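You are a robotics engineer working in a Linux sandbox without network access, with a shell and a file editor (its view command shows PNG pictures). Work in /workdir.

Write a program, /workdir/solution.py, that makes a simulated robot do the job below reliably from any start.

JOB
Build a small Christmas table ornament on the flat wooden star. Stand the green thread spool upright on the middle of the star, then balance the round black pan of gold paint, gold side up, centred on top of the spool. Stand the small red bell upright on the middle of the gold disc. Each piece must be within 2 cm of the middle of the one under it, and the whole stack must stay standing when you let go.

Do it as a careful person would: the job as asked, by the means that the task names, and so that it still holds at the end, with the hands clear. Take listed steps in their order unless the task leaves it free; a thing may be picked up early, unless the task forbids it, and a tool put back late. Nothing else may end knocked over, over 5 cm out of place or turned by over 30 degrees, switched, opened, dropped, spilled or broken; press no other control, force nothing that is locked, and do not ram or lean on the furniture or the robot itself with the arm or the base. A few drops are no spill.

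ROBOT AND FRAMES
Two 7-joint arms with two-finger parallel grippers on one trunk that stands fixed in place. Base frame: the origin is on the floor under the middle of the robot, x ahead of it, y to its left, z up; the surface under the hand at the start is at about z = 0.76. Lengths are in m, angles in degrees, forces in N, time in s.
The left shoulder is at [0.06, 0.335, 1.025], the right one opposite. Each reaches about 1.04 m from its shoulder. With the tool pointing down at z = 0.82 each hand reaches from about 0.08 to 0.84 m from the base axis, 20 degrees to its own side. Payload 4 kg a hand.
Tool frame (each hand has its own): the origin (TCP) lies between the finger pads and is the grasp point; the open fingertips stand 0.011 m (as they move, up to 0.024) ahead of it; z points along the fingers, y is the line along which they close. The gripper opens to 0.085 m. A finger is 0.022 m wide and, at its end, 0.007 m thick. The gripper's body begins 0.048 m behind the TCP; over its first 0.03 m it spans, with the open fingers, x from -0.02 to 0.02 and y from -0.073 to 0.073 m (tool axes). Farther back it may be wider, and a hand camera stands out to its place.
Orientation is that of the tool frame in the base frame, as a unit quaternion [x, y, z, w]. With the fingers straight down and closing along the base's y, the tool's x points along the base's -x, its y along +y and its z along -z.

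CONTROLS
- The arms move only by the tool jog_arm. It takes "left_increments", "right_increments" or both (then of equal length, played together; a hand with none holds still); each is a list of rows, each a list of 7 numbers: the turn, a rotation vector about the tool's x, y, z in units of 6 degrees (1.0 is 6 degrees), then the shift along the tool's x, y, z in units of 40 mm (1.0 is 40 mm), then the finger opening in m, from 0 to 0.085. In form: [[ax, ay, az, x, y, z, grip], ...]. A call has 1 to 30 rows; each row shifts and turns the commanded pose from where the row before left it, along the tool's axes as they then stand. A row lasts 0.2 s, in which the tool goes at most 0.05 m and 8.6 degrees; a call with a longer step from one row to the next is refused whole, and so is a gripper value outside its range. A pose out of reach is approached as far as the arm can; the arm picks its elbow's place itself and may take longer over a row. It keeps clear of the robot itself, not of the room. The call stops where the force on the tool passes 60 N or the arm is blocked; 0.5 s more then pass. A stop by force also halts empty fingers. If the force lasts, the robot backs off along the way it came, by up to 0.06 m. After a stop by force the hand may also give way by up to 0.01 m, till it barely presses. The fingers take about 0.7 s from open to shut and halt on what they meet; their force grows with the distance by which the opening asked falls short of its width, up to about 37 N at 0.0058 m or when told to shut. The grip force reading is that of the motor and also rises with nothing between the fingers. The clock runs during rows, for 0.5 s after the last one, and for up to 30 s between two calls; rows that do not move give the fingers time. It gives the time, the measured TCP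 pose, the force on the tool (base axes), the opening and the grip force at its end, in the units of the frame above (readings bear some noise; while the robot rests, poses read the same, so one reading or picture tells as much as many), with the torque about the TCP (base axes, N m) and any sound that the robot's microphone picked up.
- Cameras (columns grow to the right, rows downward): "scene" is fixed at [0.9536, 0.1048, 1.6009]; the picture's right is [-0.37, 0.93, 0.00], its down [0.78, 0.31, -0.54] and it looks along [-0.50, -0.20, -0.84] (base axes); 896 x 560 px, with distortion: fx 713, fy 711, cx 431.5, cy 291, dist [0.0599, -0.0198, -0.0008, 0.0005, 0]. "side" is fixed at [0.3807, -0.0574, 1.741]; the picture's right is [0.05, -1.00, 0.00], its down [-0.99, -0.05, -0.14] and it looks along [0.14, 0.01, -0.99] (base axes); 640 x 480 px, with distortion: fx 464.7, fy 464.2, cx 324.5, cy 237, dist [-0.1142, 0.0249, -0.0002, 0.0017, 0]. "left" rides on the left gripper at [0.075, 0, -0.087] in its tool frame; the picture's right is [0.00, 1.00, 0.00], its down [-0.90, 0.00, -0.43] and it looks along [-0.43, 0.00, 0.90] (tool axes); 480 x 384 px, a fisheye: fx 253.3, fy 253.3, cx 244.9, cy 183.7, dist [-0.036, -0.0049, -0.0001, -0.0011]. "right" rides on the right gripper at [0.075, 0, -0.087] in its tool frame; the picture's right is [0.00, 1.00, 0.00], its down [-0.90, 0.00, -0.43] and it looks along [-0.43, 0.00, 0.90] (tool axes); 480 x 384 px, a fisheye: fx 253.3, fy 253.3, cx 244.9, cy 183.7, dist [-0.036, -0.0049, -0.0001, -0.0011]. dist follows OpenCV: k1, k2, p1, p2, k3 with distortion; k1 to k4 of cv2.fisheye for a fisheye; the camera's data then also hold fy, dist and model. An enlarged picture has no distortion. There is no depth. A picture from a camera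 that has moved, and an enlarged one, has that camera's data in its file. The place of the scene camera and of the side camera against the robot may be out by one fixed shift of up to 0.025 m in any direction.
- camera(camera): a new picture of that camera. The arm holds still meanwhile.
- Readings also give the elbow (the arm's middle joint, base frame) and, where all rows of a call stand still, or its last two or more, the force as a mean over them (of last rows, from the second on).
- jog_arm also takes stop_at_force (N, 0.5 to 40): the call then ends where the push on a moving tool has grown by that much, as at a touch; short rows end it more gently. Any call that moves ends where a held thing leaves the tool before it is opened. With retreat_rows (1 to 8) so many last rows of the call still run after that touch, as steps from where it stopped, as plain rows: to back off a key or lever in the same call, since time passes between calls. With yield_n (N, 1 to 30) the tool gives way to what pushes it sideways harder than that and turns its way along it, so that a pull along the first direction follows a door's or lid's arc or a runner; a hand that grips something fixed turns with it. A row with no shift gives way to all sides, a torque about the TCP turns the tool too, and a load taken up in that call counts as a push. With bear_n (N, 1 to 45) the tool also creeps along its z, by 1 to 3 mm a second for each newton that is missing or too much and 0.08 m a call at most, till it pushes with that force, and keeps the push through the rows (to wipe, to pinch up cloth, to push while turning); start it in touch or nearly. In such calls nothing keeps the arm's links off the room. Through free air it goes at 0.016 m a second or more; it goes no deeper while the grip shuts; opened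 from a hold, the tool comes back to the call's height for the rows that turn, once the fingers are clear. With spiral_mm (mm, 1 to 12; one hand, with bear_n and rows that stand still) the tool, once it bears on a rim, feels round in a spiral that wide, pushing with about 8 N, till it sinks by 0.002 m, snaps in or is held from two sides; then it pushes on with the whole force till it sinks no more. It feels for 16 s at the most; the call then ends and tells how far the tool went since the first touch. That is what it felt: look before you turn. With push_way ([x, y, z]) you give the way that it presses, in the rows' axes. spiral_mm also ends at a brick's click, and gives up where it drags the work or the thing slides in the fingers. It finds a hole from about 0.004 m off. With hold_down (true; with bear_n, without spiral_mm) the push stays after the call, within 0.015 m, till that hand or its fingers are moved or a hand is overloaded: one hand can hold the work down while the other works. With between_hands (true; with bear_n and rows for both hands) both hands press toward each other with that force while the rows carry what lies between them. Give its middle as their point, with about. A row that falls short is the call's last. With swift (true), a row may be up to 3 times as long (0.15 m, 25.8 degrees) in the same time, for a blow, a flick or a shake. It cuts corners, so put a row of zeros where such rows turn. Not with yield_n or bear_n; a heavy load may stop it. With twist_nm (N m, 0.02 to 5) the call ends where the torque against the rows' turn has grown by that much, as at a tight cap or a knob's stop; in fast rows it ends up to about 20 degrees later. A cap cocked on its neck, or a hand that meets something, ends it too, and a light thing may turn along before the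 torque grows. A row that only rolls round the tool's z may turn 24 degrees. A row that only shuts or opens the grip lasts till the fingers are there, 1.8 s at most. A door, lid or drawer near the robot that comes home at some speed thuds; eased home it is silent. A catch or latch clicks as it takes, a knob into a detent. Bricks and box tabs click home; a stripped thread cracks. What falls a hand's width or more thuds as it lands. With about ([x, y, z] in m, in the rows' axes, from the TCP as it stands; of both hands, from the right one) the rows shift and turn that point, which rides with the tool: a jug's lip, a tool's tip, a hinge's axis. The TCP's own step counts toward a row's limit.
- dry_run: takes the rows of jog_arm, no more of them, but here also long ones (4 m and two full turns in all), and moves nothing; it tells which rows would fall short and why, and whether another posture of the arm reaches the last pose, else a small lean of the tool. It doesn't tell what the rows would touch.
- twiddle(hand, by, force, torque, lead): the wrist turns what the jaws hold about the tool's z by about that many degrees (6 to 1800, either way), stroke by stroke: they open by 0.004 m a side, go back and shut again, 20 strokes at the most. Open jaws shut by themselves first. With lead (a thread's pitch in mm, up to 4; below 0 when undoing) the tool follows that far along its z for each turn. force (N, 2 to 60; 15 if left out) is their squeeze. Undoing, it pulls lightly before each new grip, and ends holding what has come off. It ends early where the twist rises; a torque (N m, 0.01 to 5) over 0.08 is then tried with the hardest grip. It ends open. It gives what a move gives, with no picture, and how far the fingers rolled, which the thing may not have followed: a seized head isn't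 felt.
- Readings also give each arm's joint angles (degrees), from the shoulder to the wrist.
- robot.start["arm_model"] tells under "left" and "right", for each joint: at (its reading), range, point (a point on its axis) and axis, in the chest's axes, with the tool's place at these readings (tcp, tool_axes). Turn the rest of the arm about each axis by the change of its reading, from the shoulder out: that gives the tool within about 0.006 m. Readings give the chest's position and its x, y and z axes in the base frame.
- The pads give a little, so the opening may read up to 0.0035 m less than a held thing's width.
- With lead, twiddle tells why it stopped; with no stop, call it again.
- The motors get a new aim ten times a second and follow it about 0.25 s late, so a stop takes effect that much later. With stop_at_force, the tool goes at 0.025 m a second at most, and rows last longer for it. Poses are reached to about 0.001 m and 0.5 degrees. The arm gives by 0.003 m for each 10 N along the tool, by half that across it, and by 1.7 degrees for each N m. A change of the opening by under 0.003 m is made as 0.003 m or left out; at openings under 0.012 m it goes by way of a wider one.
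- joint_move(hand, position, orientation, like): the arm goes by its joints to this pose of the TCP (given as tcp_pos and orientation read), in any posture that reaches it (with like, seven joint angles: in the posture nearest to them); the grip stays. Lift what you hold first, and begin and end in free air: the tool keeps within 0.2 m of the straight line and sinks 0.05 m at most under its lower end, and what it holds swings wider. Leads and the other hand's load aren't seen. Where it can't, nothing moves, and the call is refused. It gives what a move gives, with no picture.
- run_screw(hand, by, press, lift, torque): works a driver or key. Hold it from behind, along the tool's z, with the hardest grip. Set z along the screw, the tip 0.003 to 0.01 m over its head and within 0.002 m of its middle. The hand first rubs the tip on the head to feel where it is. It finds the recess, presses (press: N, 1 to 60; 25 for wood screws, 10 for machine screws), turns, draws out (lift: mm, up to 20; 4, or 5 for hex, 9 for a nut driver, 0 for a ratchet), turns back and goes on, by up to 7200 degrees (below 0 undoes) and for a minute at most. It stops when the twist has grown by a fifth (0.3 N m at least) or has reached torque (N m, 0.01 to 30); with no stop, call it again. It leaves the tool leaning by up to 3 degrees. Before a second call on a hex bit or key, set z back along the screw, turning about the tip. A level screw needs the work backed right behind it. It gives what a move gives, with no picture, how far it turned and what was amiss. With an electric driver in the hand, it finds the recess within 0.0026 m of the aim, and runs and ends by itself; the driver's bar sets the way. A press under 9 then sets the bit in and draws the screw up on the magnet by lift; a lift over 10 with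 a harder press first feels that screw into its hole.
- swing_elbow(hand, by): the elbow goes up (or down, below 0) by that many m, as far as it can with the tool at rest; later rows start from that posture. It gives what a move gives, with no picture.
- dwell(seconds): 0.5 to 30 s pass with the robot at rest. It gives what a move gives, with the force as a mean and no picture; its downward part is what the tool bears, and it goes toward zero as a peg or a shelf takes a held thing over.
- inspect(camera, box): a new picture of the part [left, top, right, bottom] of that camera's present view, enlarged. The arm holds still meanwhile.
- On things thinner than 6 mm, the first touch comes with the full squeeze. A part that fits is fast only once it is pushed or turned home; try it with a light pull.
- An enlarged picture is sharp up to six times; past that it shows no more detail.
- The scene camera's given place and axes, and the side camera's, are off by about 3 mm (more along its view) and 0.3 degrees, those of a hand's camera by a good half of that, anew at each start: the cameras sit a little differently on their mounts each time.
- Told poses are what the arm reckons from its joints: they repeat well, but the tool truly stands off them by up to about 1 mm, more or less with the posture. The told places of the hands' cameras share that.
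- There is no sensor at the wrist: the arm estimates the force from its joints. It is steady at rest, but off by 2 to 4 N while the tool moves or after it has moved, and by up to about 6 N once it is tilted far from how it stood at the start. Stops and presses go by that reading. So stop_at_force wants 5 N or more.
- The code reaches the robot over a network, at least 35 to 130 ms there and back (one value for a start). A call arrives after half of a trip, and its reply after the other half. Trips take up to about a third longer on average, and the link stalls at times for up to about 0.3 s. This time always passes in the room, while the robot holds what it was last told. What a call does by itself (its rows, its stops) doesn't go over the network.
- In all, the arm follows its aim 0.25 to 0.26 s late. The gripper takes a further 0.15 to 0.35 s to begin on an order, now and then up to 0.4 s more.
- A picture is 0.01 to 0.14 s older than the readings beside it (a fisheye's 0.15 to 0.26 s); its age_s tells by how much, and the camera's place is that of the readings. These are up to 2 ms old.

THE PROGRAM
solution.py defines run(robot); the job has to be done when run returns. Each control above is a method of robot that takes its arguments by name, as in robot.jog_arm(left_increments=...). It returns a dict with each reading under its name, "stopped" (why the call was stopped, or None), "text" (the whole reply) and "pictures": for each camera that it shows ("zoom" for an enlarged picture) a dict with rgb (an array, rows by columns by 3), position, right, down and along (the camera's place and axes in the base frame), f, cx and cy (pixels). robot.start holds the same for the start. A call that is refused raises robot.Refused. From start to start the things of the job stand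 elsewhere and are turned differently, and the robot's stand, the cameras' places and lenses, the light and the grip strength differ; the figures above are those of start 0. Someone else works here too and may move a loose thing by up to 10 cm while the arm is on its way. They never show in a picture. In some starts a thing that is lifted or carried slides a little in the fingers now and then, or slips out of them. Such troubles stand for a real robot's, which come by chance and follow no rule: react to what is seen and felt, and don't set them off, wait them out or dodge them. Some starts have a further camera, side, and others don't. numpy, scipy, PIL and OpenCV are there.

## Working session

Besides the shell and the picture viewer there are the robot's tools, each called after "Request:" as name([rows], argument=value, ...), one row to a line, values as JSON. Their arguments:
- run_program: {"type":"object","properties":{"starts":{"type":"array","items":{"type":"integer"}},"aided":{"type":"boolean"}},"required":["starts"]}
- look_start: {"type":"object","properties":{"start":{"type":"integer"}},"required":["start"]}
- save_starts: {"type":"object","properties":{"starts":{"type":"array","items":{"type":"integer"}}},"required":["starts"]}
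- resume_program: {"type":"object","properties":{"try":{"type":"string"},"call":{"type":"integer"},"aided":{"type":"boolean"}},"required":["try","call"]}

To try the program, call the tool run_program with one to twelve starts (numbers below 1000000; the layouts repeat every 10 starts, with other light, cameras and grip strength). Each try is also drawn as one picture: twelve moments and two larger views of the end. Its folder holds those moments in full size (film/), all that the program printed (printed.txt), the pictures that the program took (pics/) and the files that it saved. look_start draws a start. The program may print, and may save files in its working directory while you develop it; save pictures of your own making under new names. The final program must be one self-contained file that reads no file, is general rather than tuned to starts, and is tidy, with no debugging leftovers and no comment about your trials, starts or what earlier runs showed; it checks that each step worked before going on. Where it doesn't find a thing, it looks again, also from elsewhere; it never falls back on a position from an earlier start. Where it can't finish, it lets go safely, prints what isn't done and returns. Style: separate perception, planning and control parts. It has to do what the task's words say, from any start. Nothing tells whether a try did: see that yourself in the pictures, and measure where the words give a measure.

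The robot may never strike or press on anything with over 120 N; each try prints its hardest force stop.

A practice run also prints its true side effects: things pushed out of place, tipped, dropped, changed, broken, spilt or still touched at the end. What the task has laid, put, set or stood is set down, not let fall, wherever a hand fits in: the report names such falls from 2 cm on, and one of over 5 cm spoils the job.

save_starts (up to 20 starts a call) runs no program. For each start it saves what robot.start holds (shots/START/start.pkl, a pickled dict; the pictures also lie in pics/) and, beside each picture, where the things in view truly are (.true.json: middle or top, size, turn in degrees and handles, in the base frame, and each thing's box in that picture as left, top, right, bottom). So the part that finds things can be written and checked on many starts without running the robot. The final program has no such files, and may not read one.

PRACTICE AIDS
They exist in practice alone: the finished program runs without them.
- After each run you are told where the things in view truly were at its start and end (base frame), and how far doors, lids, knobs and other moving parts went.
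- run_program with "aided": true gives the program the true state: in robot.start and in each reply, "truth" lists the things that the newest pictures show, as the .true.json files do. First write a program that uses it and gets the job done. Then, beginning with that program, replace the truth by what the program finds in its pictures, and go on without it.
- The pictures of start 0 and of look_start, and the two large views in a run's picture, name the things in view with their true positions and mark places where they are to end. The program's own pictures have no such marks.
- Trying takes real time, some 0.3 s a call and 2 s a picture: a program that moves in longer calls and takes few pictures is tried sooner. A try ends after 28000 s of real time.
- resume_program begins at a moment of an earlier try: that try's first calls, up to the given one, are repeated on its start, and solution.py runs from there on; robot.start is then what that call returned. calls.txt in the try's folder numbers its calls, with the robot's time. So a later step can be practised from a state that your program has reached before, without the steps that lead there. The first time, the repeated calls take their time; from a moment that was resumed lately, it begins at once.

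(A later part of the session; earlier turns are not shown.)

View /workdir/v/scene0.jpg

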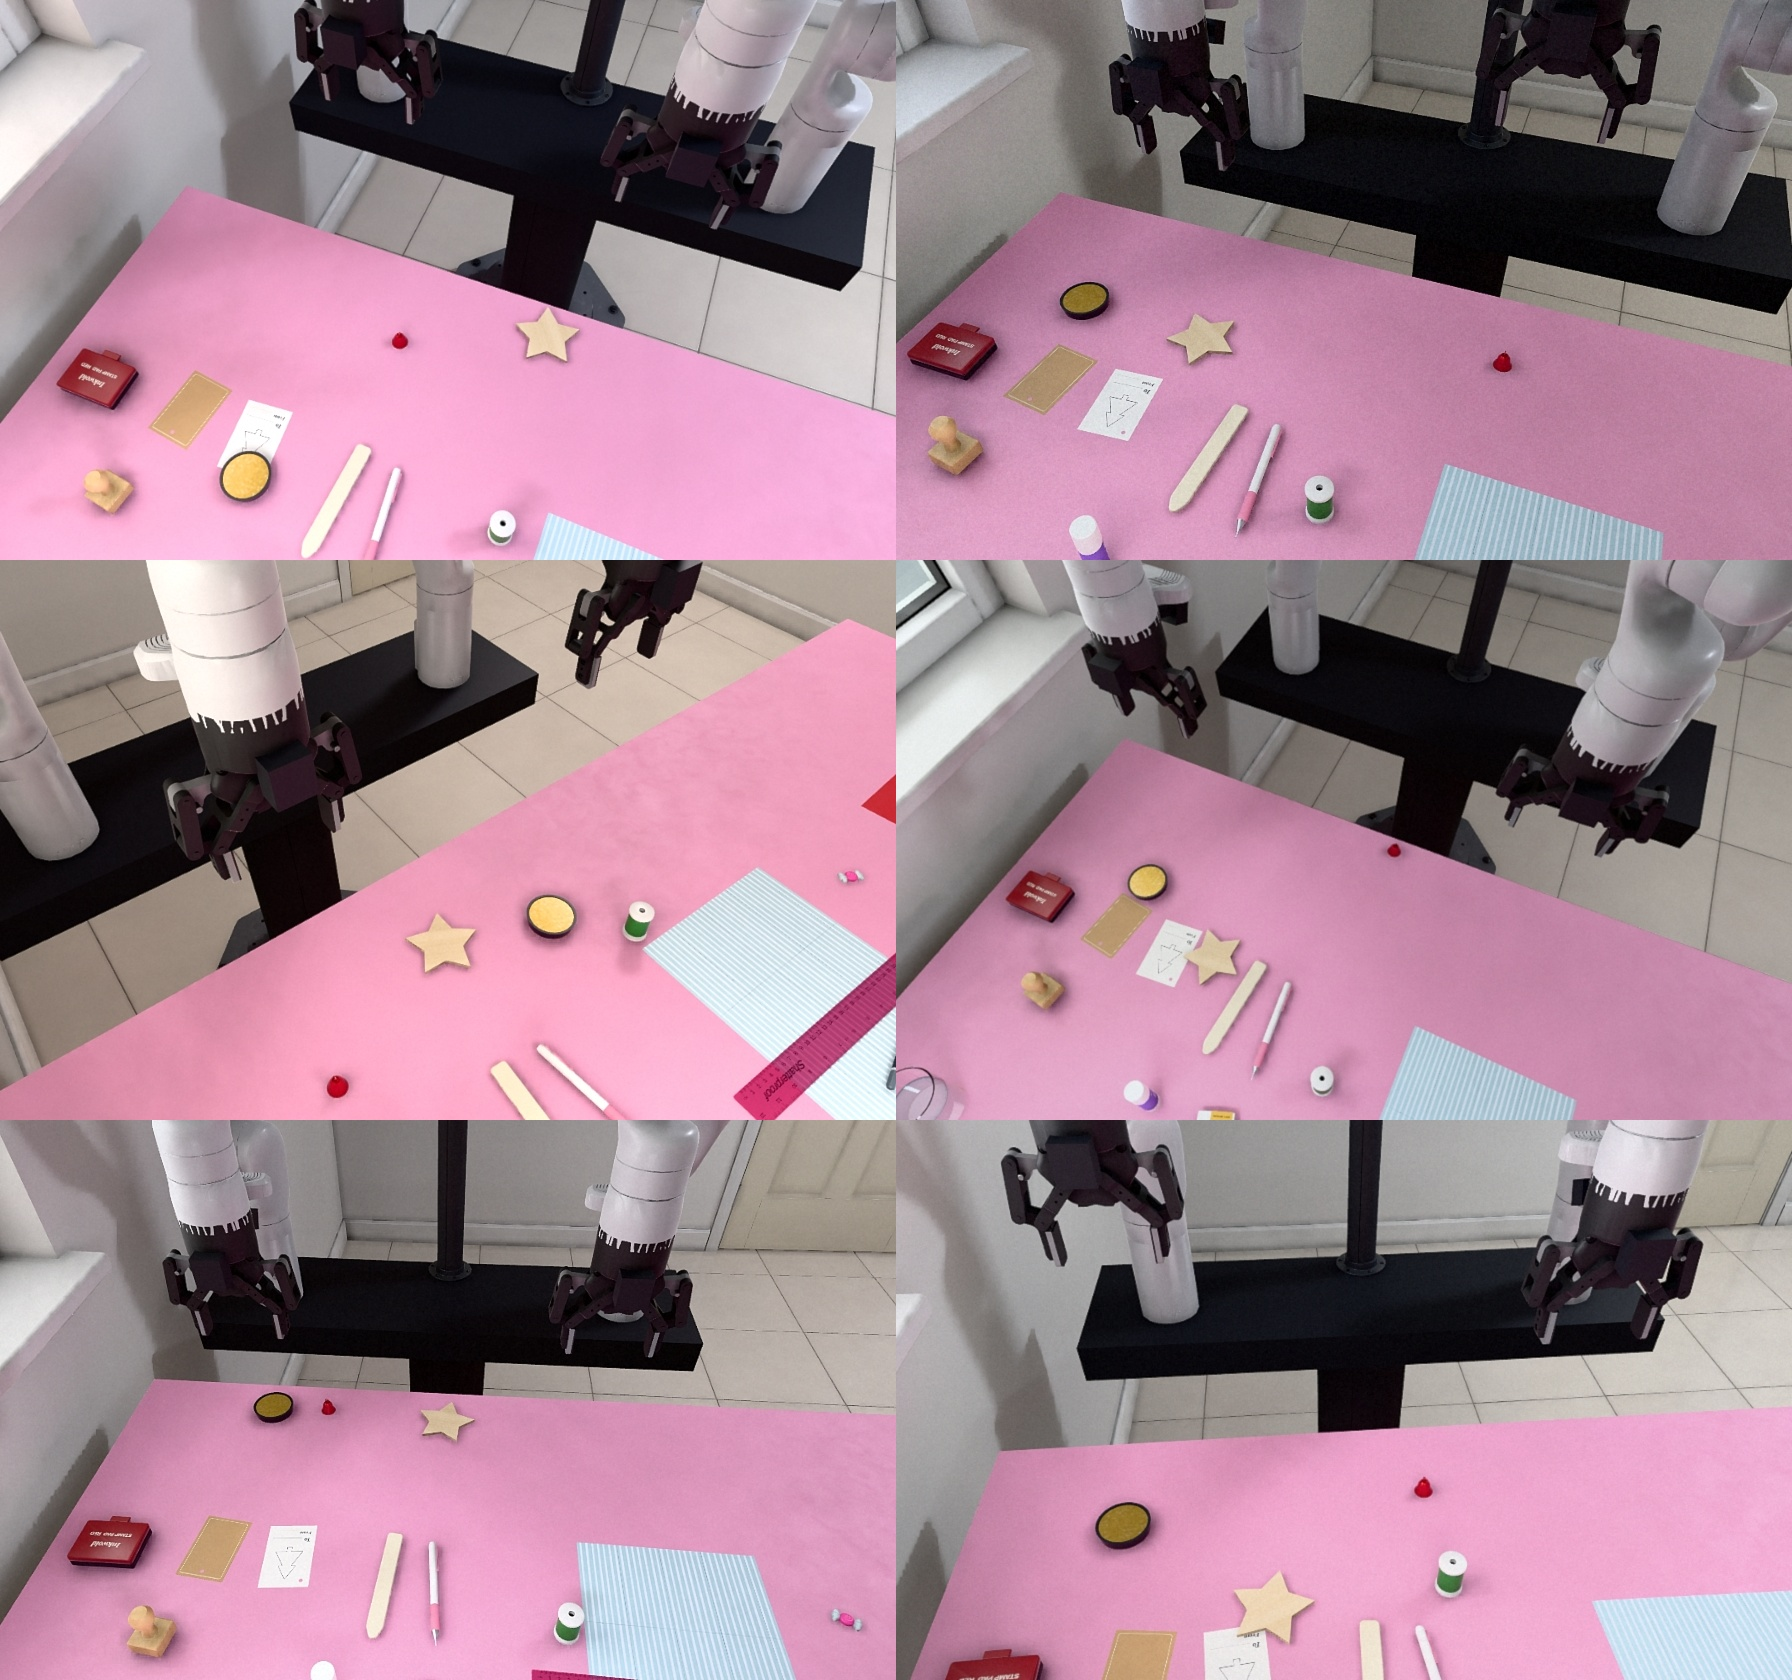

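View /workdir/v/scene1.jpg

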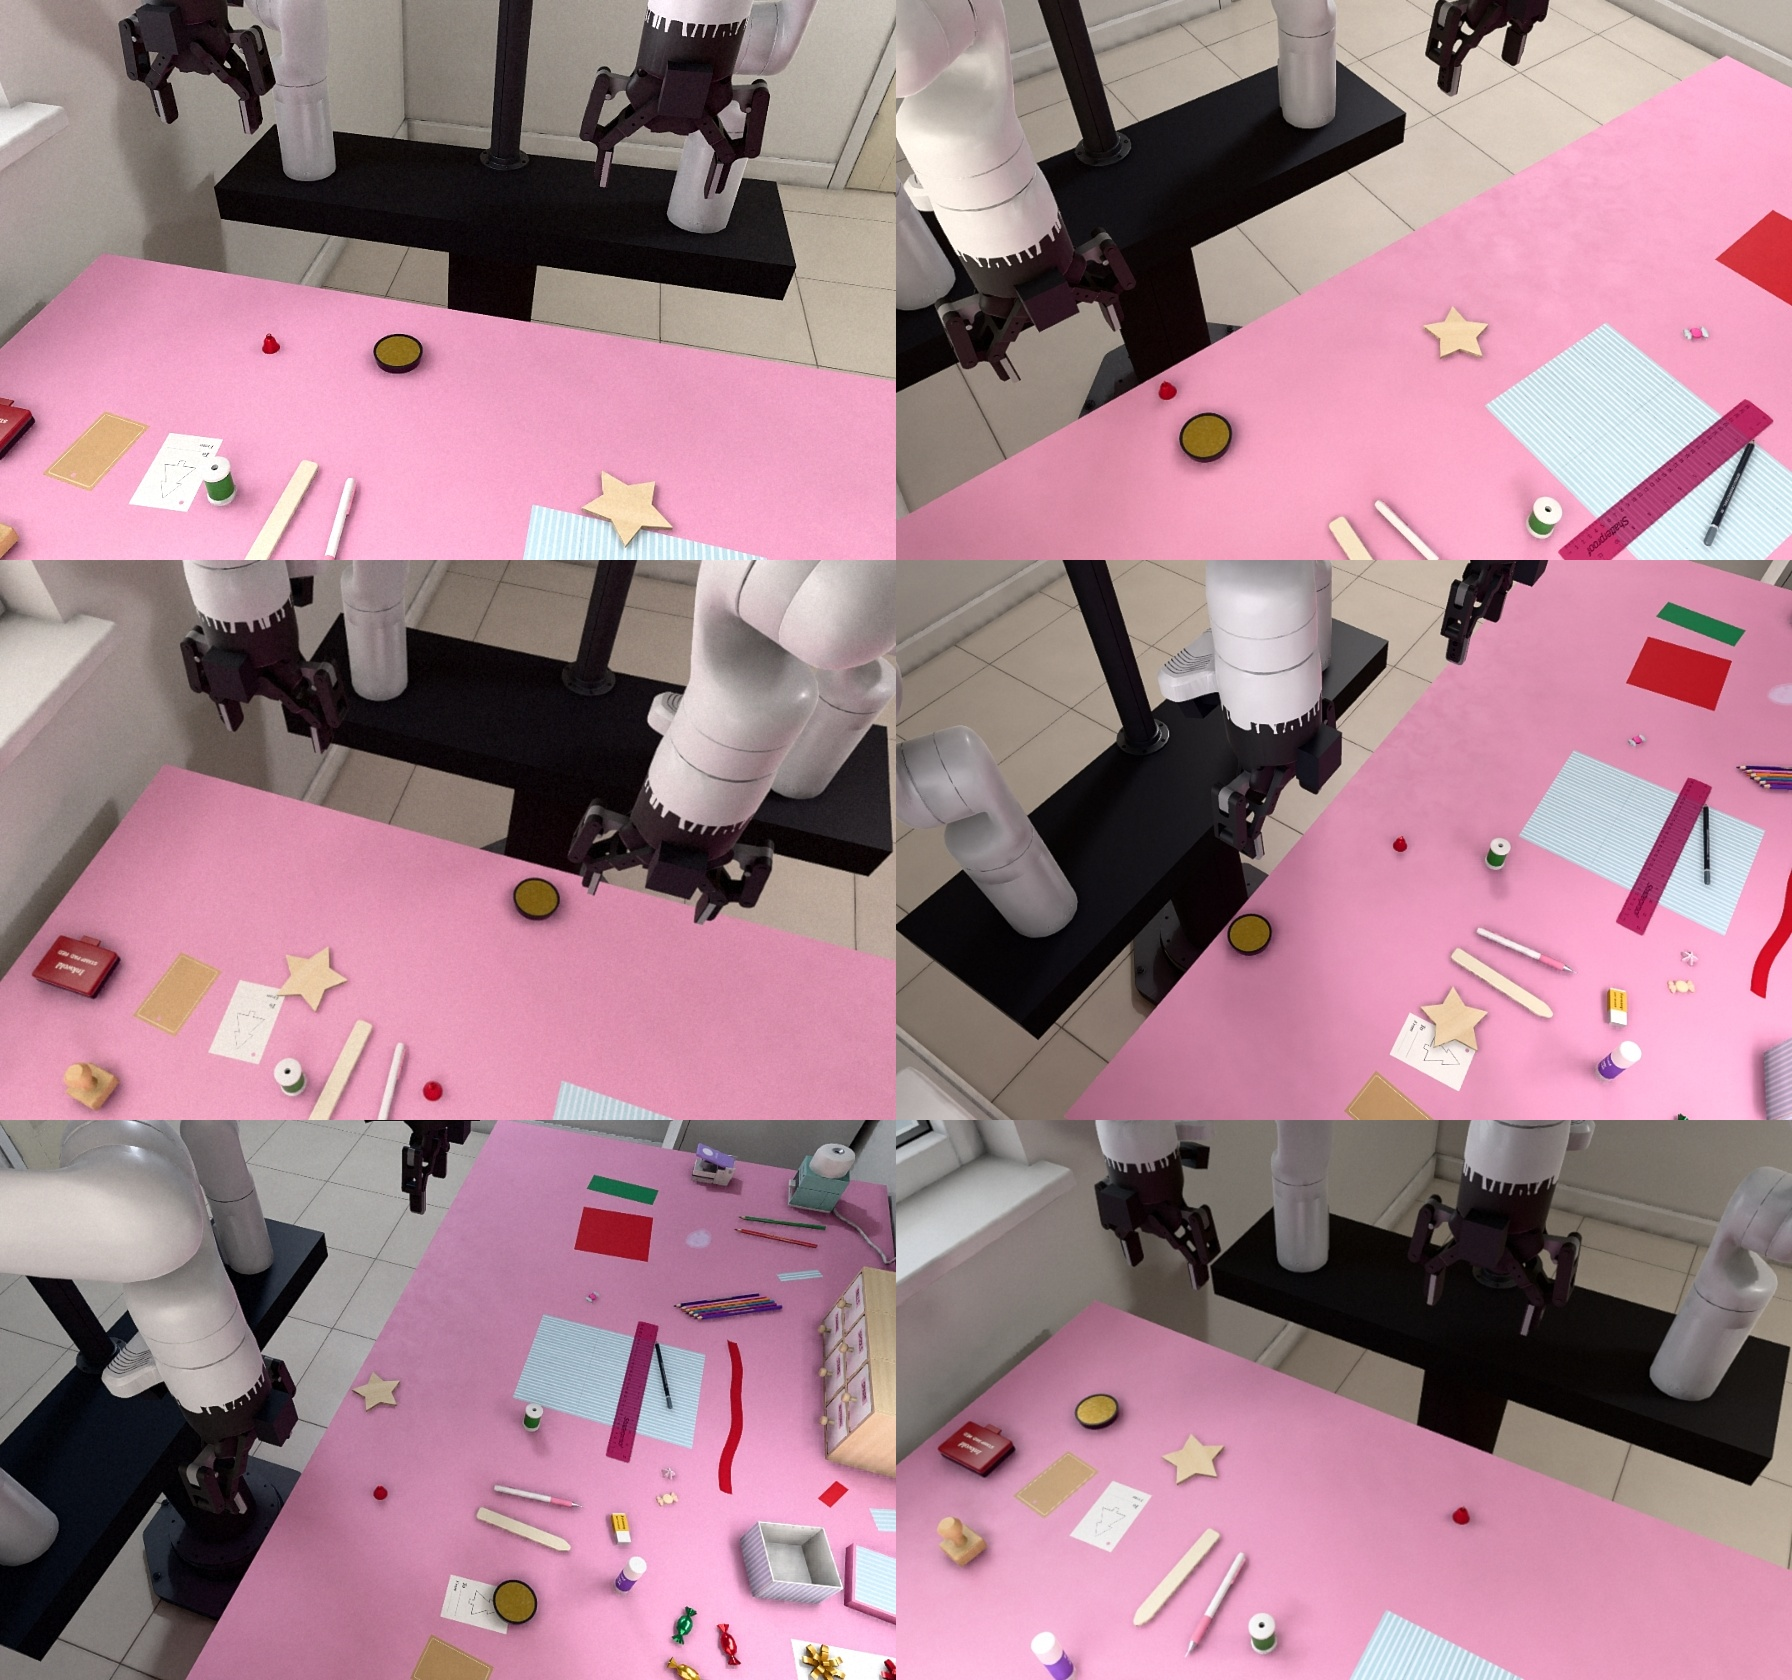

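View /workdir/v/side.jpg

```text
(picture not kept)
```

```bash
cd /workdir; mkdir -p dev; cat > dev/base.py <<'E'
import numpy as np, cv2, pickle, time
from scipy.spatial.transform import Rotation as Rot
def tool_axes(yaw, lean=0.0):
    # yaw 0: camera on the robot's side; lean>0 lifts the camera
    return (Rot.from_euler('z',yaw,degrees=True)*Rot.from_quat([0,1,0,0])*Rot.from_euler('y',lean,degrees=True)).as_matrix()
class Arm:
    def __init__(s,robot,name):
        s.r=robot;s.n=name;s.last=robot.start;s.grip=0.085
    @property
    def p(s): return np.array(s.last[s.n+'_tcp_pos'])
    @property
    def R(s): return Rot.from_quat(s.last[s.n+'_orientation']).as_matrix()
    def rows(s,p0,R0,p,R,step=0.04,turn=8):
        rv=Rot.from_matrix(R0.T@R).as_rotvec()
        n=max(1,int(np.ceil(max(np.linalg.norm(p-p0)/step,np.degrees(np.linalg.norm(rv))/turn))))
        out=[];Rk=R0
        for k in range(n):
            out.append([*map(float,np.degrees(rv)/n/6),*map(float,Rk.T@(p-p0)/n/0.04),s.grip])
            Rk=Rk@Rot.from_rotvec(rv/n).as_matrix()
        return out
    def jog(s,rows,**kw):
        for i in range(0,len(rows),30):
            s.last=s.r.jog_arm(**{s.n+'_increments':rows[i:i+30]},**kw)
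            if s.last['stopped']: print('STOP',s.last['stopped']);break
        return s.last
    def go(s,p,R=None,step=0.04,**kw):
        R=s.R if R is None else R
        p=np.array(p,float)
        s.jog(s.rows(s.p,s.R,p,R,step),**kw)
        print(s.n,'go',p.round(4),'err',((s.p-p)*1000).round(1),'rot',np.degrees(Rot.from_matrix(s.R.T@R).magnitude()).round(2),'F',s.last[s.n+'_force'],'w',s.last[s.n+'_grip_width'],s.last[s.n+'_finger_force'],'q',s.last[s.n+'_joint angles'],'t',s.last['clock'])
    def fingers(s,w):
        s.grip=w;s.jog([[0]*6+[w]]*2)
        print(s.n,'fingers',w,s.last[s.n+'_grip_width'],s.last[s.n+'_finger_force'],s.last[s.n+'_force'],'t',s.last['clock'])
def truth(rep):
    return {t['name']:t for t in rep['truth']}
E
cat dev/base.py > solution.py; cat >> solution.py <<'E'
def run(robot):
    print(type(robot.start['truth']), robot.start['truth'])
    T=truth(robot.start)
    a=Arm(robot,'right')
    b=np.array(T['bell ornament']['centre'])
    print(robot.dry_run(right_increments=a.rows(a.p,a.R,np.array([0.9,0.2,0.8]),tool_axes(0),1,400)))
    print(robot.dry_run(right_increments=a.rows(a.p,a.R,np.array([0.5,-0.2,0.9]),tool_axes(90),1,400)))
    print(robot.dry_run(right_increments=a.rows(a.p,a.R,np.array([0.5,-0.2,0.9]),tool_axes(-90),1,400)))
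    a.go([b[0],b[1],0.95],tool_axes(-160))
    print(a.last['text'],list(a.last['pictures']))
    r=robot.camera(camera='right');print(r['text'])
    a.go([b[0],b[1],0.84])
    r=robot.camera(camera='right')
    r=robot.inspect(camera='right',box=[195,144,295,224]);print(r['text'],{k:(v if k!='rgb' else v.shape) for k,v in r['pictures']['zoom'].items()})
    R=tool_axes(-160,60)
    a.go(np.array([b[0],b[1],0.80])-R[:,2]*0.04,R)
    r=robot.camera(camera='right')
    bx=T['bell ornament']
    r=robot.camera(camera='scene')
    for n in ['bell ornament','thread spool','gold paint pan','wooden star']:
        bx=truth(r).get(n)
        print(bx)
        if bx and 'box' in bx:
            x=bx['box']
            if isinstance(x,dict): x=x['scene']
            robot.inspect(camera='scene',box=[max(0,x[0]-30),max(0,x[1]-20),min(896,x[2]+30),min(560,x[3]+20)])
    a.go([0.5,-0.33,0.85],tool_axes(-160))
    for w in (0.085,0.058,0.028,0.02):
        a.fingers(w)
        a.go([0.5,-0.33,0.795])
        a.go([0.5,-0.33,0.765],step=0.001,stop_at_force=6)
        print(a.last['text'])
        print(robot.dwell(seconds=0.5)['text'])
        a.go([0.5,-0.33,0.80])
E
```

```text
(no output)
```

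Request:
run_program(starts=[6], aided=true)

```text
start 6: the program ran to its end; ended at 47 s after 32 calls; force stops 0; side effects: none; picture: runs/002_start6/film.png
truly, at the start (base frame, m): thread spool middle [0.736, -0.152, 0.781], turned -4.0 degrees; wooden star middle [0.658, 0.239, 0.763], turned -90.0 degrees; gold paint pan middle [0.505, -0.037, 0.765], turned 30.0 degrees; bell ornament middle [0.527, -0.194, 0.769], turned 135.0 degrees; gift tag middle [0.72, -0.21, 0.76], its own corners [[0.673, -0.184, 0.76], [0.678, -0.244, 0.76], [0.767, -0.236, 0.76], [0.762, -0.176, 0.76]], 100% lying open; gift tag middle [0.715, -0.305, 0.76], its own corners [[0.674, -0.27, 0.76], [0.667, -0.329, 0.76], [0.756, -0.34, 0.76], [0.763, -0.281, 0.76]], 100% lying open; ink pad lid middle [0.724, -0.43, 0.777], turned to -0.0 degrees (shut 0.0, open 150.0); paper burnisher middle [0.752, -0.085, 0.763], turned -4.0 degrees; ink pad middle [0.725, -0.43, 0.767], turned -90.0 degrees; striped card middle [0.825, 0.254, 0.76], its own corners [[0.675, 0.364, 0.76], [0.673, 0.15, 0.76], [0.97, 0.146, 0.76], [0.972, 0.361, 0.76]], 100% lying open; creasing pen middle [0.76, -0.024, 0.765], turned 6.0 degrees; bonbon charm middle [0.754, 0.44, 0.763], turned -117.0 degrees; star stamp middle [0.84, -0.33, 0.79], turned -98.0 degrees
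truly, at the end (base frame, m): thread spool middle [0.736, -0.152, 0.781], turned -4.0 degrees; wooden star middle [0.658, 0.239, 0.763], turned -90.0 degrees; gold paint pan middle [0.505, -0.037, 0.765], turned 30.0 degrees; bell ornament middle [0.527, -0.194, 0.769], turned 135.0 degrees; gift tag middle [0.715, -0.305, 0.76], its own corners [[0.674, -0.27, 0.76], [0.667, -0.329, 0.76], [0.756, -0.34, 0.76], [0.763, -0.281, 0.76]], 100% lying open; ink pad lid middle [0.724, -0.43, 0.777], turned to -0.0 degrees (shut 0.0, open 150.0); ink pad middle [0.725, -0.43, 0.767], turned -90.0 degrees; gift tag middle [0.72, -0.21, 0.76], its own corners [[0.673, -0.184, 0.76], [0.678, -0.244, 0.76], [0.767, -0.236, 0.76], [0.762, -0.176, 0.76]], 100% lying open; star stamp middle [0.84, -0.33, 0.79], turned -98.0 degrees; paper burnisher middle [0.752, -0.085, 0.763], turned -4.0 degrees; creasing pen middle [0.76, -0.024, 0.765], turned 6.0 degrees; striped card middle [0.825, 0.254, 0.76], its own corners [[0.675, 0.364, 0.76], [0.673, 0.15, 0.76], [0.97, 0.146, 0.76], [0.972, 0.361, 0.76]], 100% lying open
truly, parts that move: ink pad lid turns from 0 (shut) to 150 (open) degrees: -0 at the start, -0 to -0 on the way, -0 at the end
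] rot 0.16 F [-1.2, 0.0, 0.3] w 0.0284 0.1 q [-5.2, 37.1, -7.3, 106.6, 7.4, 36.5, 13.3] t 39.4
right fingers 0.02 0.0204 0.0 [-1.1, 0.0, 0.2] t 40.8
right go [ 0.5   -0.33   0.795] err [-0.3  0.1 -0.7] rot 0.0 F [-0.7, -0.3, 0.4] w 0.0204 0.1 q [-5.1, 37.8, -7.2, 106.7, 7.5, 35.8, 13.2] t 41.6
STOP stopped in row 15 (right hand): the force on the tool changed by as much as was asked; the commanded pose now lies on the row's line, as far along as the tool got
right go [ 0.5   -0.33   0.765] err [-0.1  0.1 19.1] rot 0.11 F [-3.0, -0.3, 1.3] w 0.0204 0.1 q [-4.9, 39.0, -6.9, 107.0, 7.7, 34.3, 13.1] t 45.3
clock: 45.3
left_tcp_pos: [0.4993, 0.2142, 1.0404]
left_orientation: [0.0, 1.0, 0.0, 0.0]
left_force: [0.6, 0.8, -0.7]
left_wrist_torque: [-0.05, 0.11, -0.02]
left_grip_width: 0.0853
left_finger_force: 0.1
left_joint angles: [-5.4, 23.5, -30.4, 81.3, 11.8, 78.4, 154.8]
left_elbow: [0.2238, 0.352, 1.412]
right_tcp_pos: [0.4999, -0.3299, 0.7841]
right_orientation: [0.985, 0.173, 0.002, 0.0]
right_force: [-3.0, -0.3, 1.3]
right_wrist_torque: [-0.05, -0.38, 0.14]
right_grip_width: 0.0204
right_finger_force: 0.1
right_joint angles: [-4.9, 39.0, -6.9, 107.0, 7.7, 34.3, 13.1]
right_elbow: [0.3229, -0.358, 1.3519]
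right joints allow a turn about the tool's z of: [250.0, -210.0]
chest position: [-0.0001, 0.0001, 1.0249]
chest axes: [[1.0, 0.0, 0.0], [0.0, 1.0, 0.0], [0.0, 0.0, 1.0]]
stopped in row 15 (right hand): the force on the tool changed by as much as was asked; the commanded pose now lies on the row's line, as far along as the tool got
clock: 46.4
left_tcp_pos: [0.4993, 0.2141, 1.0403]
left_orientation: [0.0, 1.0, 0.0, 0.0]
left_force: [0.6, 0.8, -0.8]
left_mean force: [0.51, 0.77, -0.71]
left_wrist_torque: [-0.05, 0.11, -0.02]
left_grip_width: 0.0853
left_finger_force: 0.1
left_joint angles: [-5.4, 23.5, -30.4, 81.3, 11.8, 78.4, 154.8]
left_elbow: [0.2238, 0.352, 1.412]
right_tcp_pos: [0.5001, -0.3298, 0.7842]
right_orientation: [0.985, 0.173, 0.002, 0.001]
right_force: [-2.6, -0.3, 0.9]
right_mean force: [-2.58, -0.3, 0.77]
right_wrist_torque: [-0.05, -0.38, 0.13]
right_grip_width: 0.0204
right_finger_force: 0.0
right_joint angles: [-4.9, 39.0, -6.9, 107.0, 7.7, 34.2, 13.1]
right_elbow: [0.3229, -0.358, 1.3519]
chest position: [-0.0001, 0.0001, 1.0249]
chest axes: [[1.0, 0.0, 0.0], [0.0, 1.0, 0.0], [0.0, 0.0, 1.0]]
right go [ 0.5  -0.33  0.8 ] err [ 0.4  0.3 -0.1] rot 0.11 F [-0.7, -0.3, -1.3] w 0.0204 0.0 q [-5.1, 37.1, -7.3, 106.5, 7.4, 36.5, 13.3] t 47.2
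```

```bash
cd /workdir; ls runs/002_start6 runs/002_start6/pics; grep -v -E '^(left_|chest|right_elbow|right_joint)' runs/002_start6/printed.txt | cut -c1-900 | head -120
```

```text
runs/002_start6:
calls.txt
film
film.png
pics
printed.txt
solution.py

runs/002_start6/pics:
000_left.json
000_left.png
000_right.json
000_right.png
000_scene.json
000_scene.png
000_side.json
000_side.png
006_right.json
006_right.png
008_right.json
008_right.png
009_zoom.json
009_zoom.png
011_right.json
011_right.png
012_scene.json
012_scene.png
<class 'list'> [{'name': 'thread spool', 'centre': [0.736, -0.152, 0.781], 'size': [0.028, 0.028, 0.043], 'yaw': -4.0, 'tilt': 0, 'foot_top_z': [0.76, 0.803]}, {'name': 'wooden star', 'centre': [0.658, 0.239, 0.763], 'size': [0.086, 0.081, 0.005], 'yaw': -90.0, 'tilt': 0, 'foot_top_z': [0.76, 0.765]}, {'name': 'gold paint pan', 'centre': [0.505, -0.037, 0.765], 'size': [0.058, 0.058, 0.011], 'yaw': 30.0, 'tilt': 0, 'foot_top_z': [0.76, 0.771]}, {'name': 'bell ornament', 'centre': [0.527, -0.194, 0.769], 'size': [0.022, 0.022, 0.018], 'yaw': 135.0, 'tilt': 0, 'foot_top_z': [0.76, 0.778]}, {'name': 'gift tag', 'centre': [0.72, -0.21, 0.76], 'corners': [[0.767, -0.236, 0.76], [0.762, -0.176, 0.76], [0.673, -0.184, 0.76], [0.678, -0.244, 0.76]], 'top_z': 0.76, 'own_corners': [[0.673, -0.184, 0.76], [0.678, -0.244, 0.76], [0.767, -0.236, 0.76], [0.762, -0.176, 0.76]], 'lies_open': 1.0}, {'nam
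{'stopped': None, 'text': 'right hand would fall short: row 1 (row 1: joint 4 at its end (1 is at the shoulder); short by 0.324 m and 0.0 degrees; no clear posture reaches the last pose from here)', 'right hand would fall short': 'row 1 (row 1: joint 4 at its end (1 is at the shoulder); short by 0.324 m and 0.0 degrees; no clear posture reaches the last pose from here)', 'truth': [{'name': 'thread spool', 'centre': [0.736, -0.152, 0.781], 'size': [0.028, 0.028, 0.043], 'yaw': -4.0, 'tilt': 0, 'foot_top_z': [0.76, 0.803]}, {'name': 'wooden star', 'centre': [0.658, 0.239, 0.763], 'size': [0.086, 0.081, 0.005], 'yaw': -90.0, 'tilt': 0, 'foot_top_z': [0.76, 0.765]}, {'name': 'gold paint pan', 'centre': [0.505, -0.037, 0.765], 'size': [0.058, 0.058, 0.011], 'yaw': 30.0, 'tilt': 0, 'foot_top_z': [0.76, 0.771]}, {'name': 'bell ornament', 'centre': [0.527, -0.194, 0.769], 'size': [0.022, 0.022, 
{'stopped': None, 'text': 'right hand would fall short: row 1 (row 1: joint 6, 7 at its end (1 is at the shoulder); short by 0.024 m and 14.0 degrees; another posture of the arm reaches the last pose)', 'right hand would fall short': 'row 1 (row 1: joint 6, 7 at its end (1 is at the shoulder); short by 0.024 m and 14.0 degrees; another posture of the arm reaches the last pose)', 'truth': [{'name': 'thread spool', 'centre': [0.736, -0.152, 0.781], 'size': [0.028, 0.028, 0.043], 'yaw': -4.0, 'tilt': 0, 'foot_top_z': [0.76, 0.803]}, {'name': 'wooden star', 'centre': [0.658, 0.239, 0.763], 'size': [0.086, 0.081, 0.005], 'yaw': -90.0, 'tilt': 0, 'foot_top_z': [0.76, 0.765]}, {'name': 'gold paint pan', 'centre': [0.505, -0.037, 0.765], 'size': [0.058, 0.058, 0.011], 'yaw': 30.0, 'tilt': 0, 'foot_top_z': [0.76, 0.771]}, {'name': 'bell ornament', 'centre': [0.527, -0.194, 0.769], 'size': [0.022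,
{'stopped': None, 'text': 'every row is in reach', 'every row is in reach': '', 'truth': [{'name': 'thread spool', 'centre': [0.736, -0.152, 0.781], 'size': [0.028, 0.028, 0.043], 'yaw': -4.0, 'tilt': 0, 'foot_top_z': [0.76, 0.803]}, {'name': 'wooden star', 'centre': [0.658, 0.239, 0.763], 'size': [0.086, 0.081, 0.005], 'yaw': -90.0, 'tilt': 0, 'foot_top_z': [0.76, 0.765]}, {'name': 'gold paint pan', 'centre': [0.505, -0.037, 0.765], 'size': [0.058, 0.058, 0.011], 'yaw': 30.0, 'tilt': 0, 'foot_top_z': [0.76, 0.771]}, {'name': 'bell ornament', 'centre': [0.527, -0.194, 0.769], 'size': [0.022, 0.022, 0.018], 'yaw': 135.0, 'tilt': 0, 'foot_top_z': [0.76, 0.778]}, {'name': 'gift tag', 'centre': [0.72, -0.21, 0.76], 'corners': [[0.767, -0.236, 0.76], [0.762, -0.176, 0.76], [0.673, -0.184, 0.76], [0.678, -0.244, 0.76]], 'top_z': 0.76, 'own_corners': [[0.673, -0.184, 0.76], [0.678, -0.244, 0.76
right go [ 0.527 -0.194  0.95 ] err [-0.6  0.1  0.4] rot 0.33 F [-0.4, 0.6, 2.3] w 0.0853 0.1 q [3.6, 30.4, -19.6, 85.9, 10.4, 65.7, -5.0] t 5.1
clock: 5.1
right_tcp_pos: [0.5264, -0.1939, 0.9504]
right_orientation: [0.985, 0.174, -0.002, -0.002]
right_force: [-0.4, 0.6, 2.3]
right_wrist_torque: [-0.15, -0.11, 0.04]
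right_grip_width: 0.0853
right_finger_force: 0.1
right joints allow a turn about the tool's z of: [230.0, -220.0]
taken
right go [ 0.527 -0.194  0.84 ] err [ 0.9 -0.4  0.6] rot 0.11 F [1.2, 1.7, 0.2] w 0.0853 0.0 q [4.3, 38.9, -18.3, 94.2, 14.7, 49.5, -8.3] t 6.5
4.69 times; it has an f, cx and cy of its own {'position': array([ 0.5983, -0.1683,  0.9272]), 'right': array([ 0.3444, -0.9388, -0.0041]), 'down': array([-0.8462, -0.3124,  0.4317]), 'along': array([-0.4066, -0.1452, -0.902 ]), 'f': 1187.4, 'cx': 239.1, 'cy': 238.2, 'age_s': 0.168, 'rgb': (480, 480, 3)}
right go [ 0.4944 -0.2058  0.82  ] err [8.  2.4 4.5] rot 14.66 F [-2.3, -0.9, -0.2] w 0.0853 0.2 q [1.9, 39.4, -14.0, 145.0, -1.9, -48.5, 12.5] t 9.5
{'name': 'bell ornament', 'centre': [0.527, -0.194, 0.769], 'size': [0.022, 0.022, 0.018], 'yaw': 135.0, 'tilt': 0, 'foot_top_z': [0.76, 0.778]}
{'name': 'thread spool', 'centre': [0.736, -0.152, 0.781], 'size': [0.028, 0.028, 0.043], 'yaw': -4.0, 'tilt': 0, 'foot_top_z': [0.76, 0.803]}
{'name': 'gold paint pan', 'centre': [0.505, -0.037, 0.765], 'size': [0.058, 0.058, 0.011], 'yaw': 30.0, 'tilt': 0, 'foot_top_z': [0.76, 0.771]}
{'name': 'wooden star', 'centre': [0.658, 0.239, 0.763], 'size': [0.086, 0.081, 0.005], 'yaw': -90.0, 'tilt': 0, 'foot_top_z': [0.76, 0.765]}
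right go [ 0.5  -0.33  0.85] err [0.5 0.2 0. ] rot 0.35 F [-1.1, 0.7, 2.4] w 0.0853 0.1 q [-6.1, 31.9, -8.5, 104.0, 6.3, 44.4, 14.3] t 12.1
right fingers 0.085 0.0853 0.0 [-1.3, 0.5, 2.8] t 13.1
right go [ 0.5   -0.33   0.795] err [-0.6 -0.1  0.2] rot 0.28 F [-0.3, 3.1, 1.6] w 0.0853 0.1 q [-5.1, 37.7, -7.2, 106.6, 7.6, 36.0, 13.3] t 14.2
STOP stopped in row 28 (right hand): the force on the tool changed by as much as was asked; the commanded pose now lies on the row's line, as far along as the tool got
right go [ 0.5   -0.33   0.765] err [-0.2 -0.1  5.8] rot 0.16 F [0.3, 2.7, 3.2] w 0.0853 0.2 q [-4.7, 40.6, -6.6, 107.3, 8.0, 32.5, 12.9] t 20.6
clock: 20.6
right_tcp_pos: [0.4998, -0.3301, 0.7708]
right_orientation: [0.985, 0.174, 0.0, 0.0]
right_force: [0.3, 2.7, 3.2]
right_wrist_torque: [-0.49, 0.03, 0.21]
right_grip_width: 0.0853
right_finger_force: 0.2
right joints allow a turn about the tool's z of: [250.0, -210.0]
stopped in row 28 (right hand): the force on the tool changed by as much as was asked; the commanded pose now lies on the row's line, as far along as the tool got
clock: 21.7
right_tcp_pos: [0.5, -0.33, 0.7709]
right_orientation: [0.985, 0.174, 0.001, 0.0]
right_force: [0.2, 2.7, 2.6]
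right_mean force: [0.18, 2.72, 2.64]
right_wrist_torque: [-0.47, 0.0, 0.2]
right_grip_width: 0.0853
right_finger_force: 0.8
right go [ 0.5  -0.33  0.8 ] err [0.2 0.1 0.4] rot 0.28 F [-0.5, 0.4, 0.4] w 0.0853 0.1 q [-5.2, 37.1, -7.3, 106.4, 7.4, 36.7, 13.3] t 22.5
right fingers 0.058 0.0584 0.0 [-0.7, 0.4, 0.8] t 23.9
right go [ 0.5   -0.33   0.795] err [-1.  -0.1  0.3] rot 0.0 F [-0.6, 0.8, 1.9] w 0.0584 0.0 q [-5.1, 37.7, -7.2, 106.8, 7.5, 35.9, 13.3] t 24.7
STOP stopped in row 20 (right hand): the force on the tool changed by as much as was asked; the commanded pose now lies on the row's line, as far along as the tool got
right go [ 0.5   -0.33   0.765] err [-0.9  0.1 14.3] rot 0.11 F [-1.7, 0.1, 2.0] w 0.0584 0.3 q [-4.8, 39.5, -6.8, 107.3, 7.8, 33.6, 13.0] t 29.3
clock: 29.3
right_tcp_pos: [0.4991, -0.3299, 0.7793]
right_orientation: [0.985, 0.174, 0.001, 0.0]
right_force: [-1.7, 0.1, 2.0]
right_wrist_torque: [-0.12, -0.23, 0.11]
right_grip_width: 0.0584
right_finger_force: 0.3
right joints allow a turn about the tool's z of: [250.0, -210.0]
stopped in row 20 (right hand): the force on the tool changed by as much as was asked; the commanded pose now lies on the row's line, as far along as the tool got
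clock: 30.4
right_tcp_pos: [0.4992, -0.3298, 0.7793]
right_orientation: [0.985, 0.174, 0.001, 0.0]
right_force: [-2.1, 0.2, 1.4]
right_mean force: [-1.98, 0.05, 1.62]
right_wrist_torque: [-0.12, -0.26, 0.12]
right_grip_width: 0.0584
right_finger_force: 0.0
right go [ 0.5  -0.33  0.8 ] err [ 0.5 -0.4  0.3] rot 0.2 F [0.1, 0.9, 0.1] w 0.0584 0.2 q [-5.2, 37.2, -7.3, 106.4, 7.4, 36.7, 13.4] t 31.2
right fingers 0.028 0.0284 0.1 [0.1, 0.4, 0.3] t 32.8
right go [ 0.5   -0.33   0.795] err [0.2 0.9 0.1] rot 0.11 F [0.1, -0.6, 0.9] w 0.0284 0.0 q [-5.0, 37.7, -7.2, 106.6, 7.5, 35.9, 13.2] t 33.6
STOP stopped in row 16 (right hand): the force on the tool changed by as much as was asked; the commanded pose now lies on the row's line, as far along as the tool got
right go [ 0.5   -0.33   0.765] err [ 0.6  0.1 18.6] rot 0.2 F [-0.1, 0.0, 2.6] w 0.0284 0.3 q [-4.9, 39.1, -6.9, 106.9, 7.7, 34.3, 13.1] t 37.4
clock: 37.4
right_tcp_pos: [0.5006, -0.3299, 0.7836]
right_orientation: [0.985, 0.173, 0.001, 0.0]
right_force: [-0.1, 0.0, 2.6]
right_wrist_torque: [-0.18, 0.04, 0.07]
right_grip_width: 0.0284
right_finger_force: 0.3
right joints allow a turn about the tool's z of: [250.0, -210.0]
stopped in row 16 (right hand): the force on the tool changed by as much as was asked; the commanded pose now lies on the row's line, as far along as the tool got
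clock: 38.6
right_tcp_pos: [0.5008, -0.3299, 0.7836]
right_orientation: [0.985, 0.173, 0.002, 0.001]
right_force: [0.1, -0.2, 2.0]
right_mean force: [-0.04, -0.01, 1.95]
right_wrist_torque: [-0.16, 0.03, 0.07]
right_grip_width: 0.0284
right_finger_force: 0.0
right go [ 0.5  -0.33  0.8 ] err [-0.4 -0.1  0.2] rot 0.16 F [-1.2, 0.0, 0.3] w 0.0284 0.1 q [-5.2, 37.1, -7.3, 106.6, 7.4, 36.5, 13.3] t 39.4
right fingers 0.02 0.0204 0.0 [-1.1, 0.0, 0.2] t 40.8
right go [ 0.5   -0.33   0.795] err [-0.3  0.1 -0.7] rot 0.0 F [-0.7, -0.3, 0.4] w 0.0204 0.1 q [-5.1, 37.8, -7.2, 106.7, 7.5, 35.8, 13.2] t 41.6
STOP stopped in row 15 (right hand): the force on the tool changed by as much as was asked; the commanded pose now lies on the row's line, as far along as the tool got
right go [ 0.5   -0.33   0.765] err [-0.1  0.1 19.1] rot 0.11 F [-3.0, -0.3, 1.3] w 0.0204 0.1 q [-4.9, 39.0, -6.9, 107.0, 7.7, 34.3, 13.1] t 45.3
clock: 45.3
right_tcp_pos: [0.4999, -0.3299, 0.7841]
right_orientation: [0.985, 0.173, 0.002, 0.0]
right_force: [-3.0, -0.3, 1.3]
right_wrist_torque: [-0.05, -0.38, 0.14]
right_grip_width: 0.0204
right_finger_force: 0.1
right joints allow a turn about the tool's z of: [250.0, -210.0]
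stopped in row 15 (right hand): the force on the tool changed by as much as was asked; the commanded pose now lies on the row's line, as far along as the tool got
clock: 46.4
right_tcp_pos: [0.5001, -0.3298, 0.7842]
right_orientation: [0.985, 0.173, 0.002, 0.001]
right_force: [-2.6, -0.3, 0.9]
right_mean force: [-2.58, -0.3, 0.77]
right_wrist_torque: [-0.05, -0.38, 0.13]
right_grip_width: 0.0204
right_finger_force: 0.0
right go [ 0.5  -0.33  0.8 ] err [ 0.4  0.3 -0.1] rot 0.11 F [-0.7, -0.3, -1.3] w 0.0204 0.0 q [-5.1, 37.1, -7.3, 106.5, 7.4, 36.5, 13.3] t 47.2
```

View /workdir/runs/002_start6/film.png

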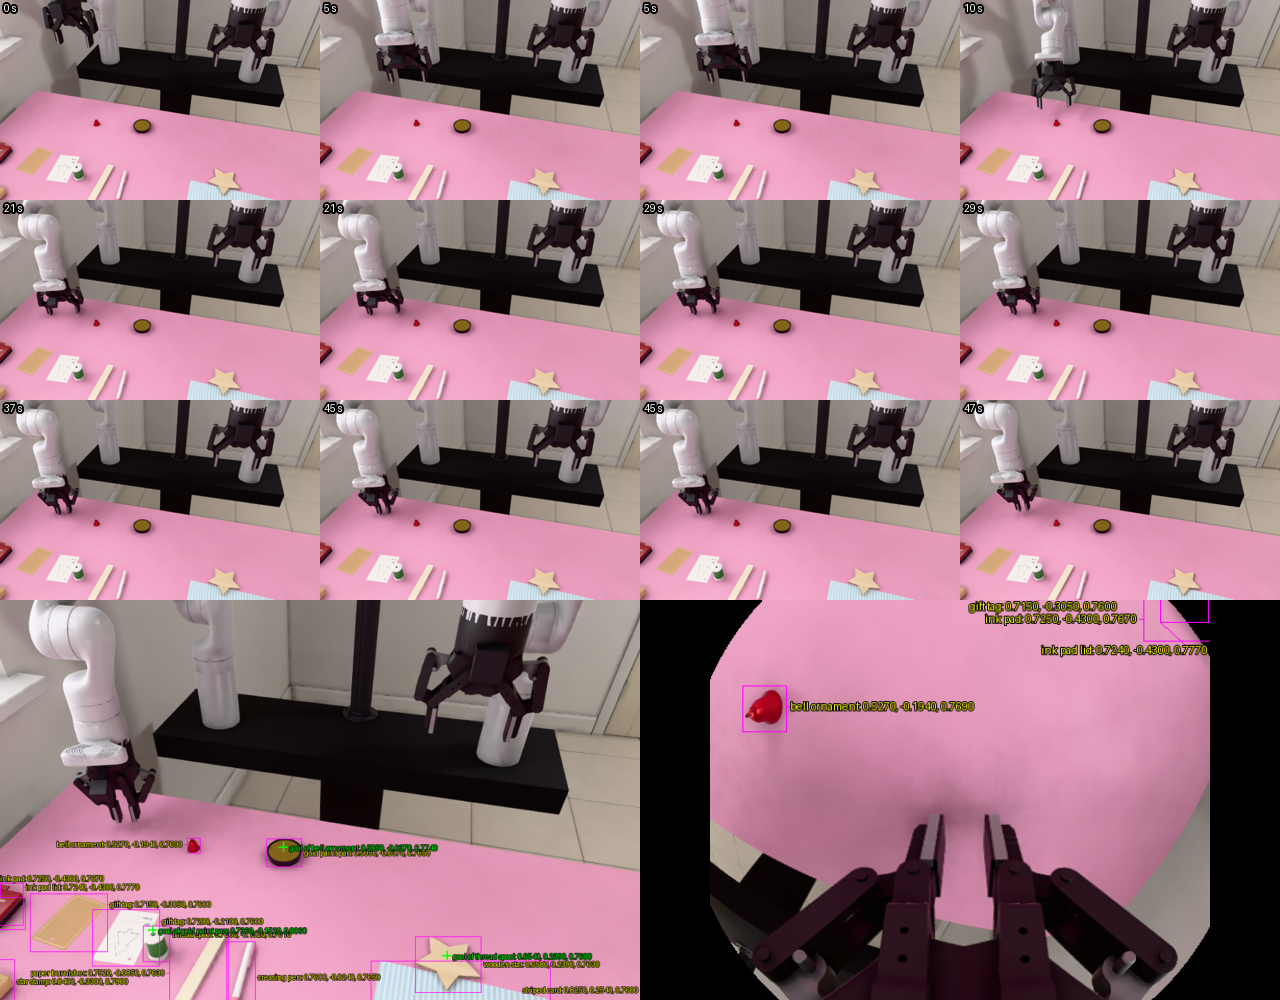

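```bash
cd /workdir; cat > dev/mont.py <<'E'
import sys,cv2,numpy as np
def mont(ims,out,cols=3,size=(480,384),labels=None):
    t=[]
    for k,i in enumerate(ims):
        s=min(size[0]/i.shape[1],size[1]/i.shape[0]); j=cv2.resize(i,None,fx=s,fy=s,interpolation=cv2.INTER_AREA if s<1 else cv2.INTER_CUBIC)
        c=np.zeros((size[1],size[0],3),np.uint8);c[:j.shape[0],:j.shape[1]]=j[:size[1],:size[0]]
        if labels: cv2.putText(c,labels[k],(3,14),0,0.45,(255,0,0),1)
        t.append(c)
    while len(t)%cols: t.append(np.zeros_like(t[0]))
    cv2.imwrite(out,np.vstack([np.hstack(t[i:i+cols]) for i in range(0,len(t),cols)]))
if __name__=='__main__':
    cols=int(sys.argv[1]);w=int(sys.argv[2]);fs=sys.argv[3:]
    mont([cv2.imread(f) for f in fs],'/workdir/v/m.jpg',cols,(w,int(w*.8)),[f.replace('runs/','').replace('pics/','')[:-4] for f in fs])
E
python3 dev/mont.py 2 640 runs/002_start6/pics/0{06,08,09,11}*.png; cat runs/002_start6/calls.txt | cut -c1-150 | head
```

```text
1 0.1 s dry_run
2 0.2 s dry_run
3 0.3 s dry_run
4 5.1 s jog_arm
5 5.2 s camera
6 6.5 s jog_arm
7 6.6 s camera
8 6.7 s inspect
9 9.5 s jog_arm
10 9.6 s camera
```

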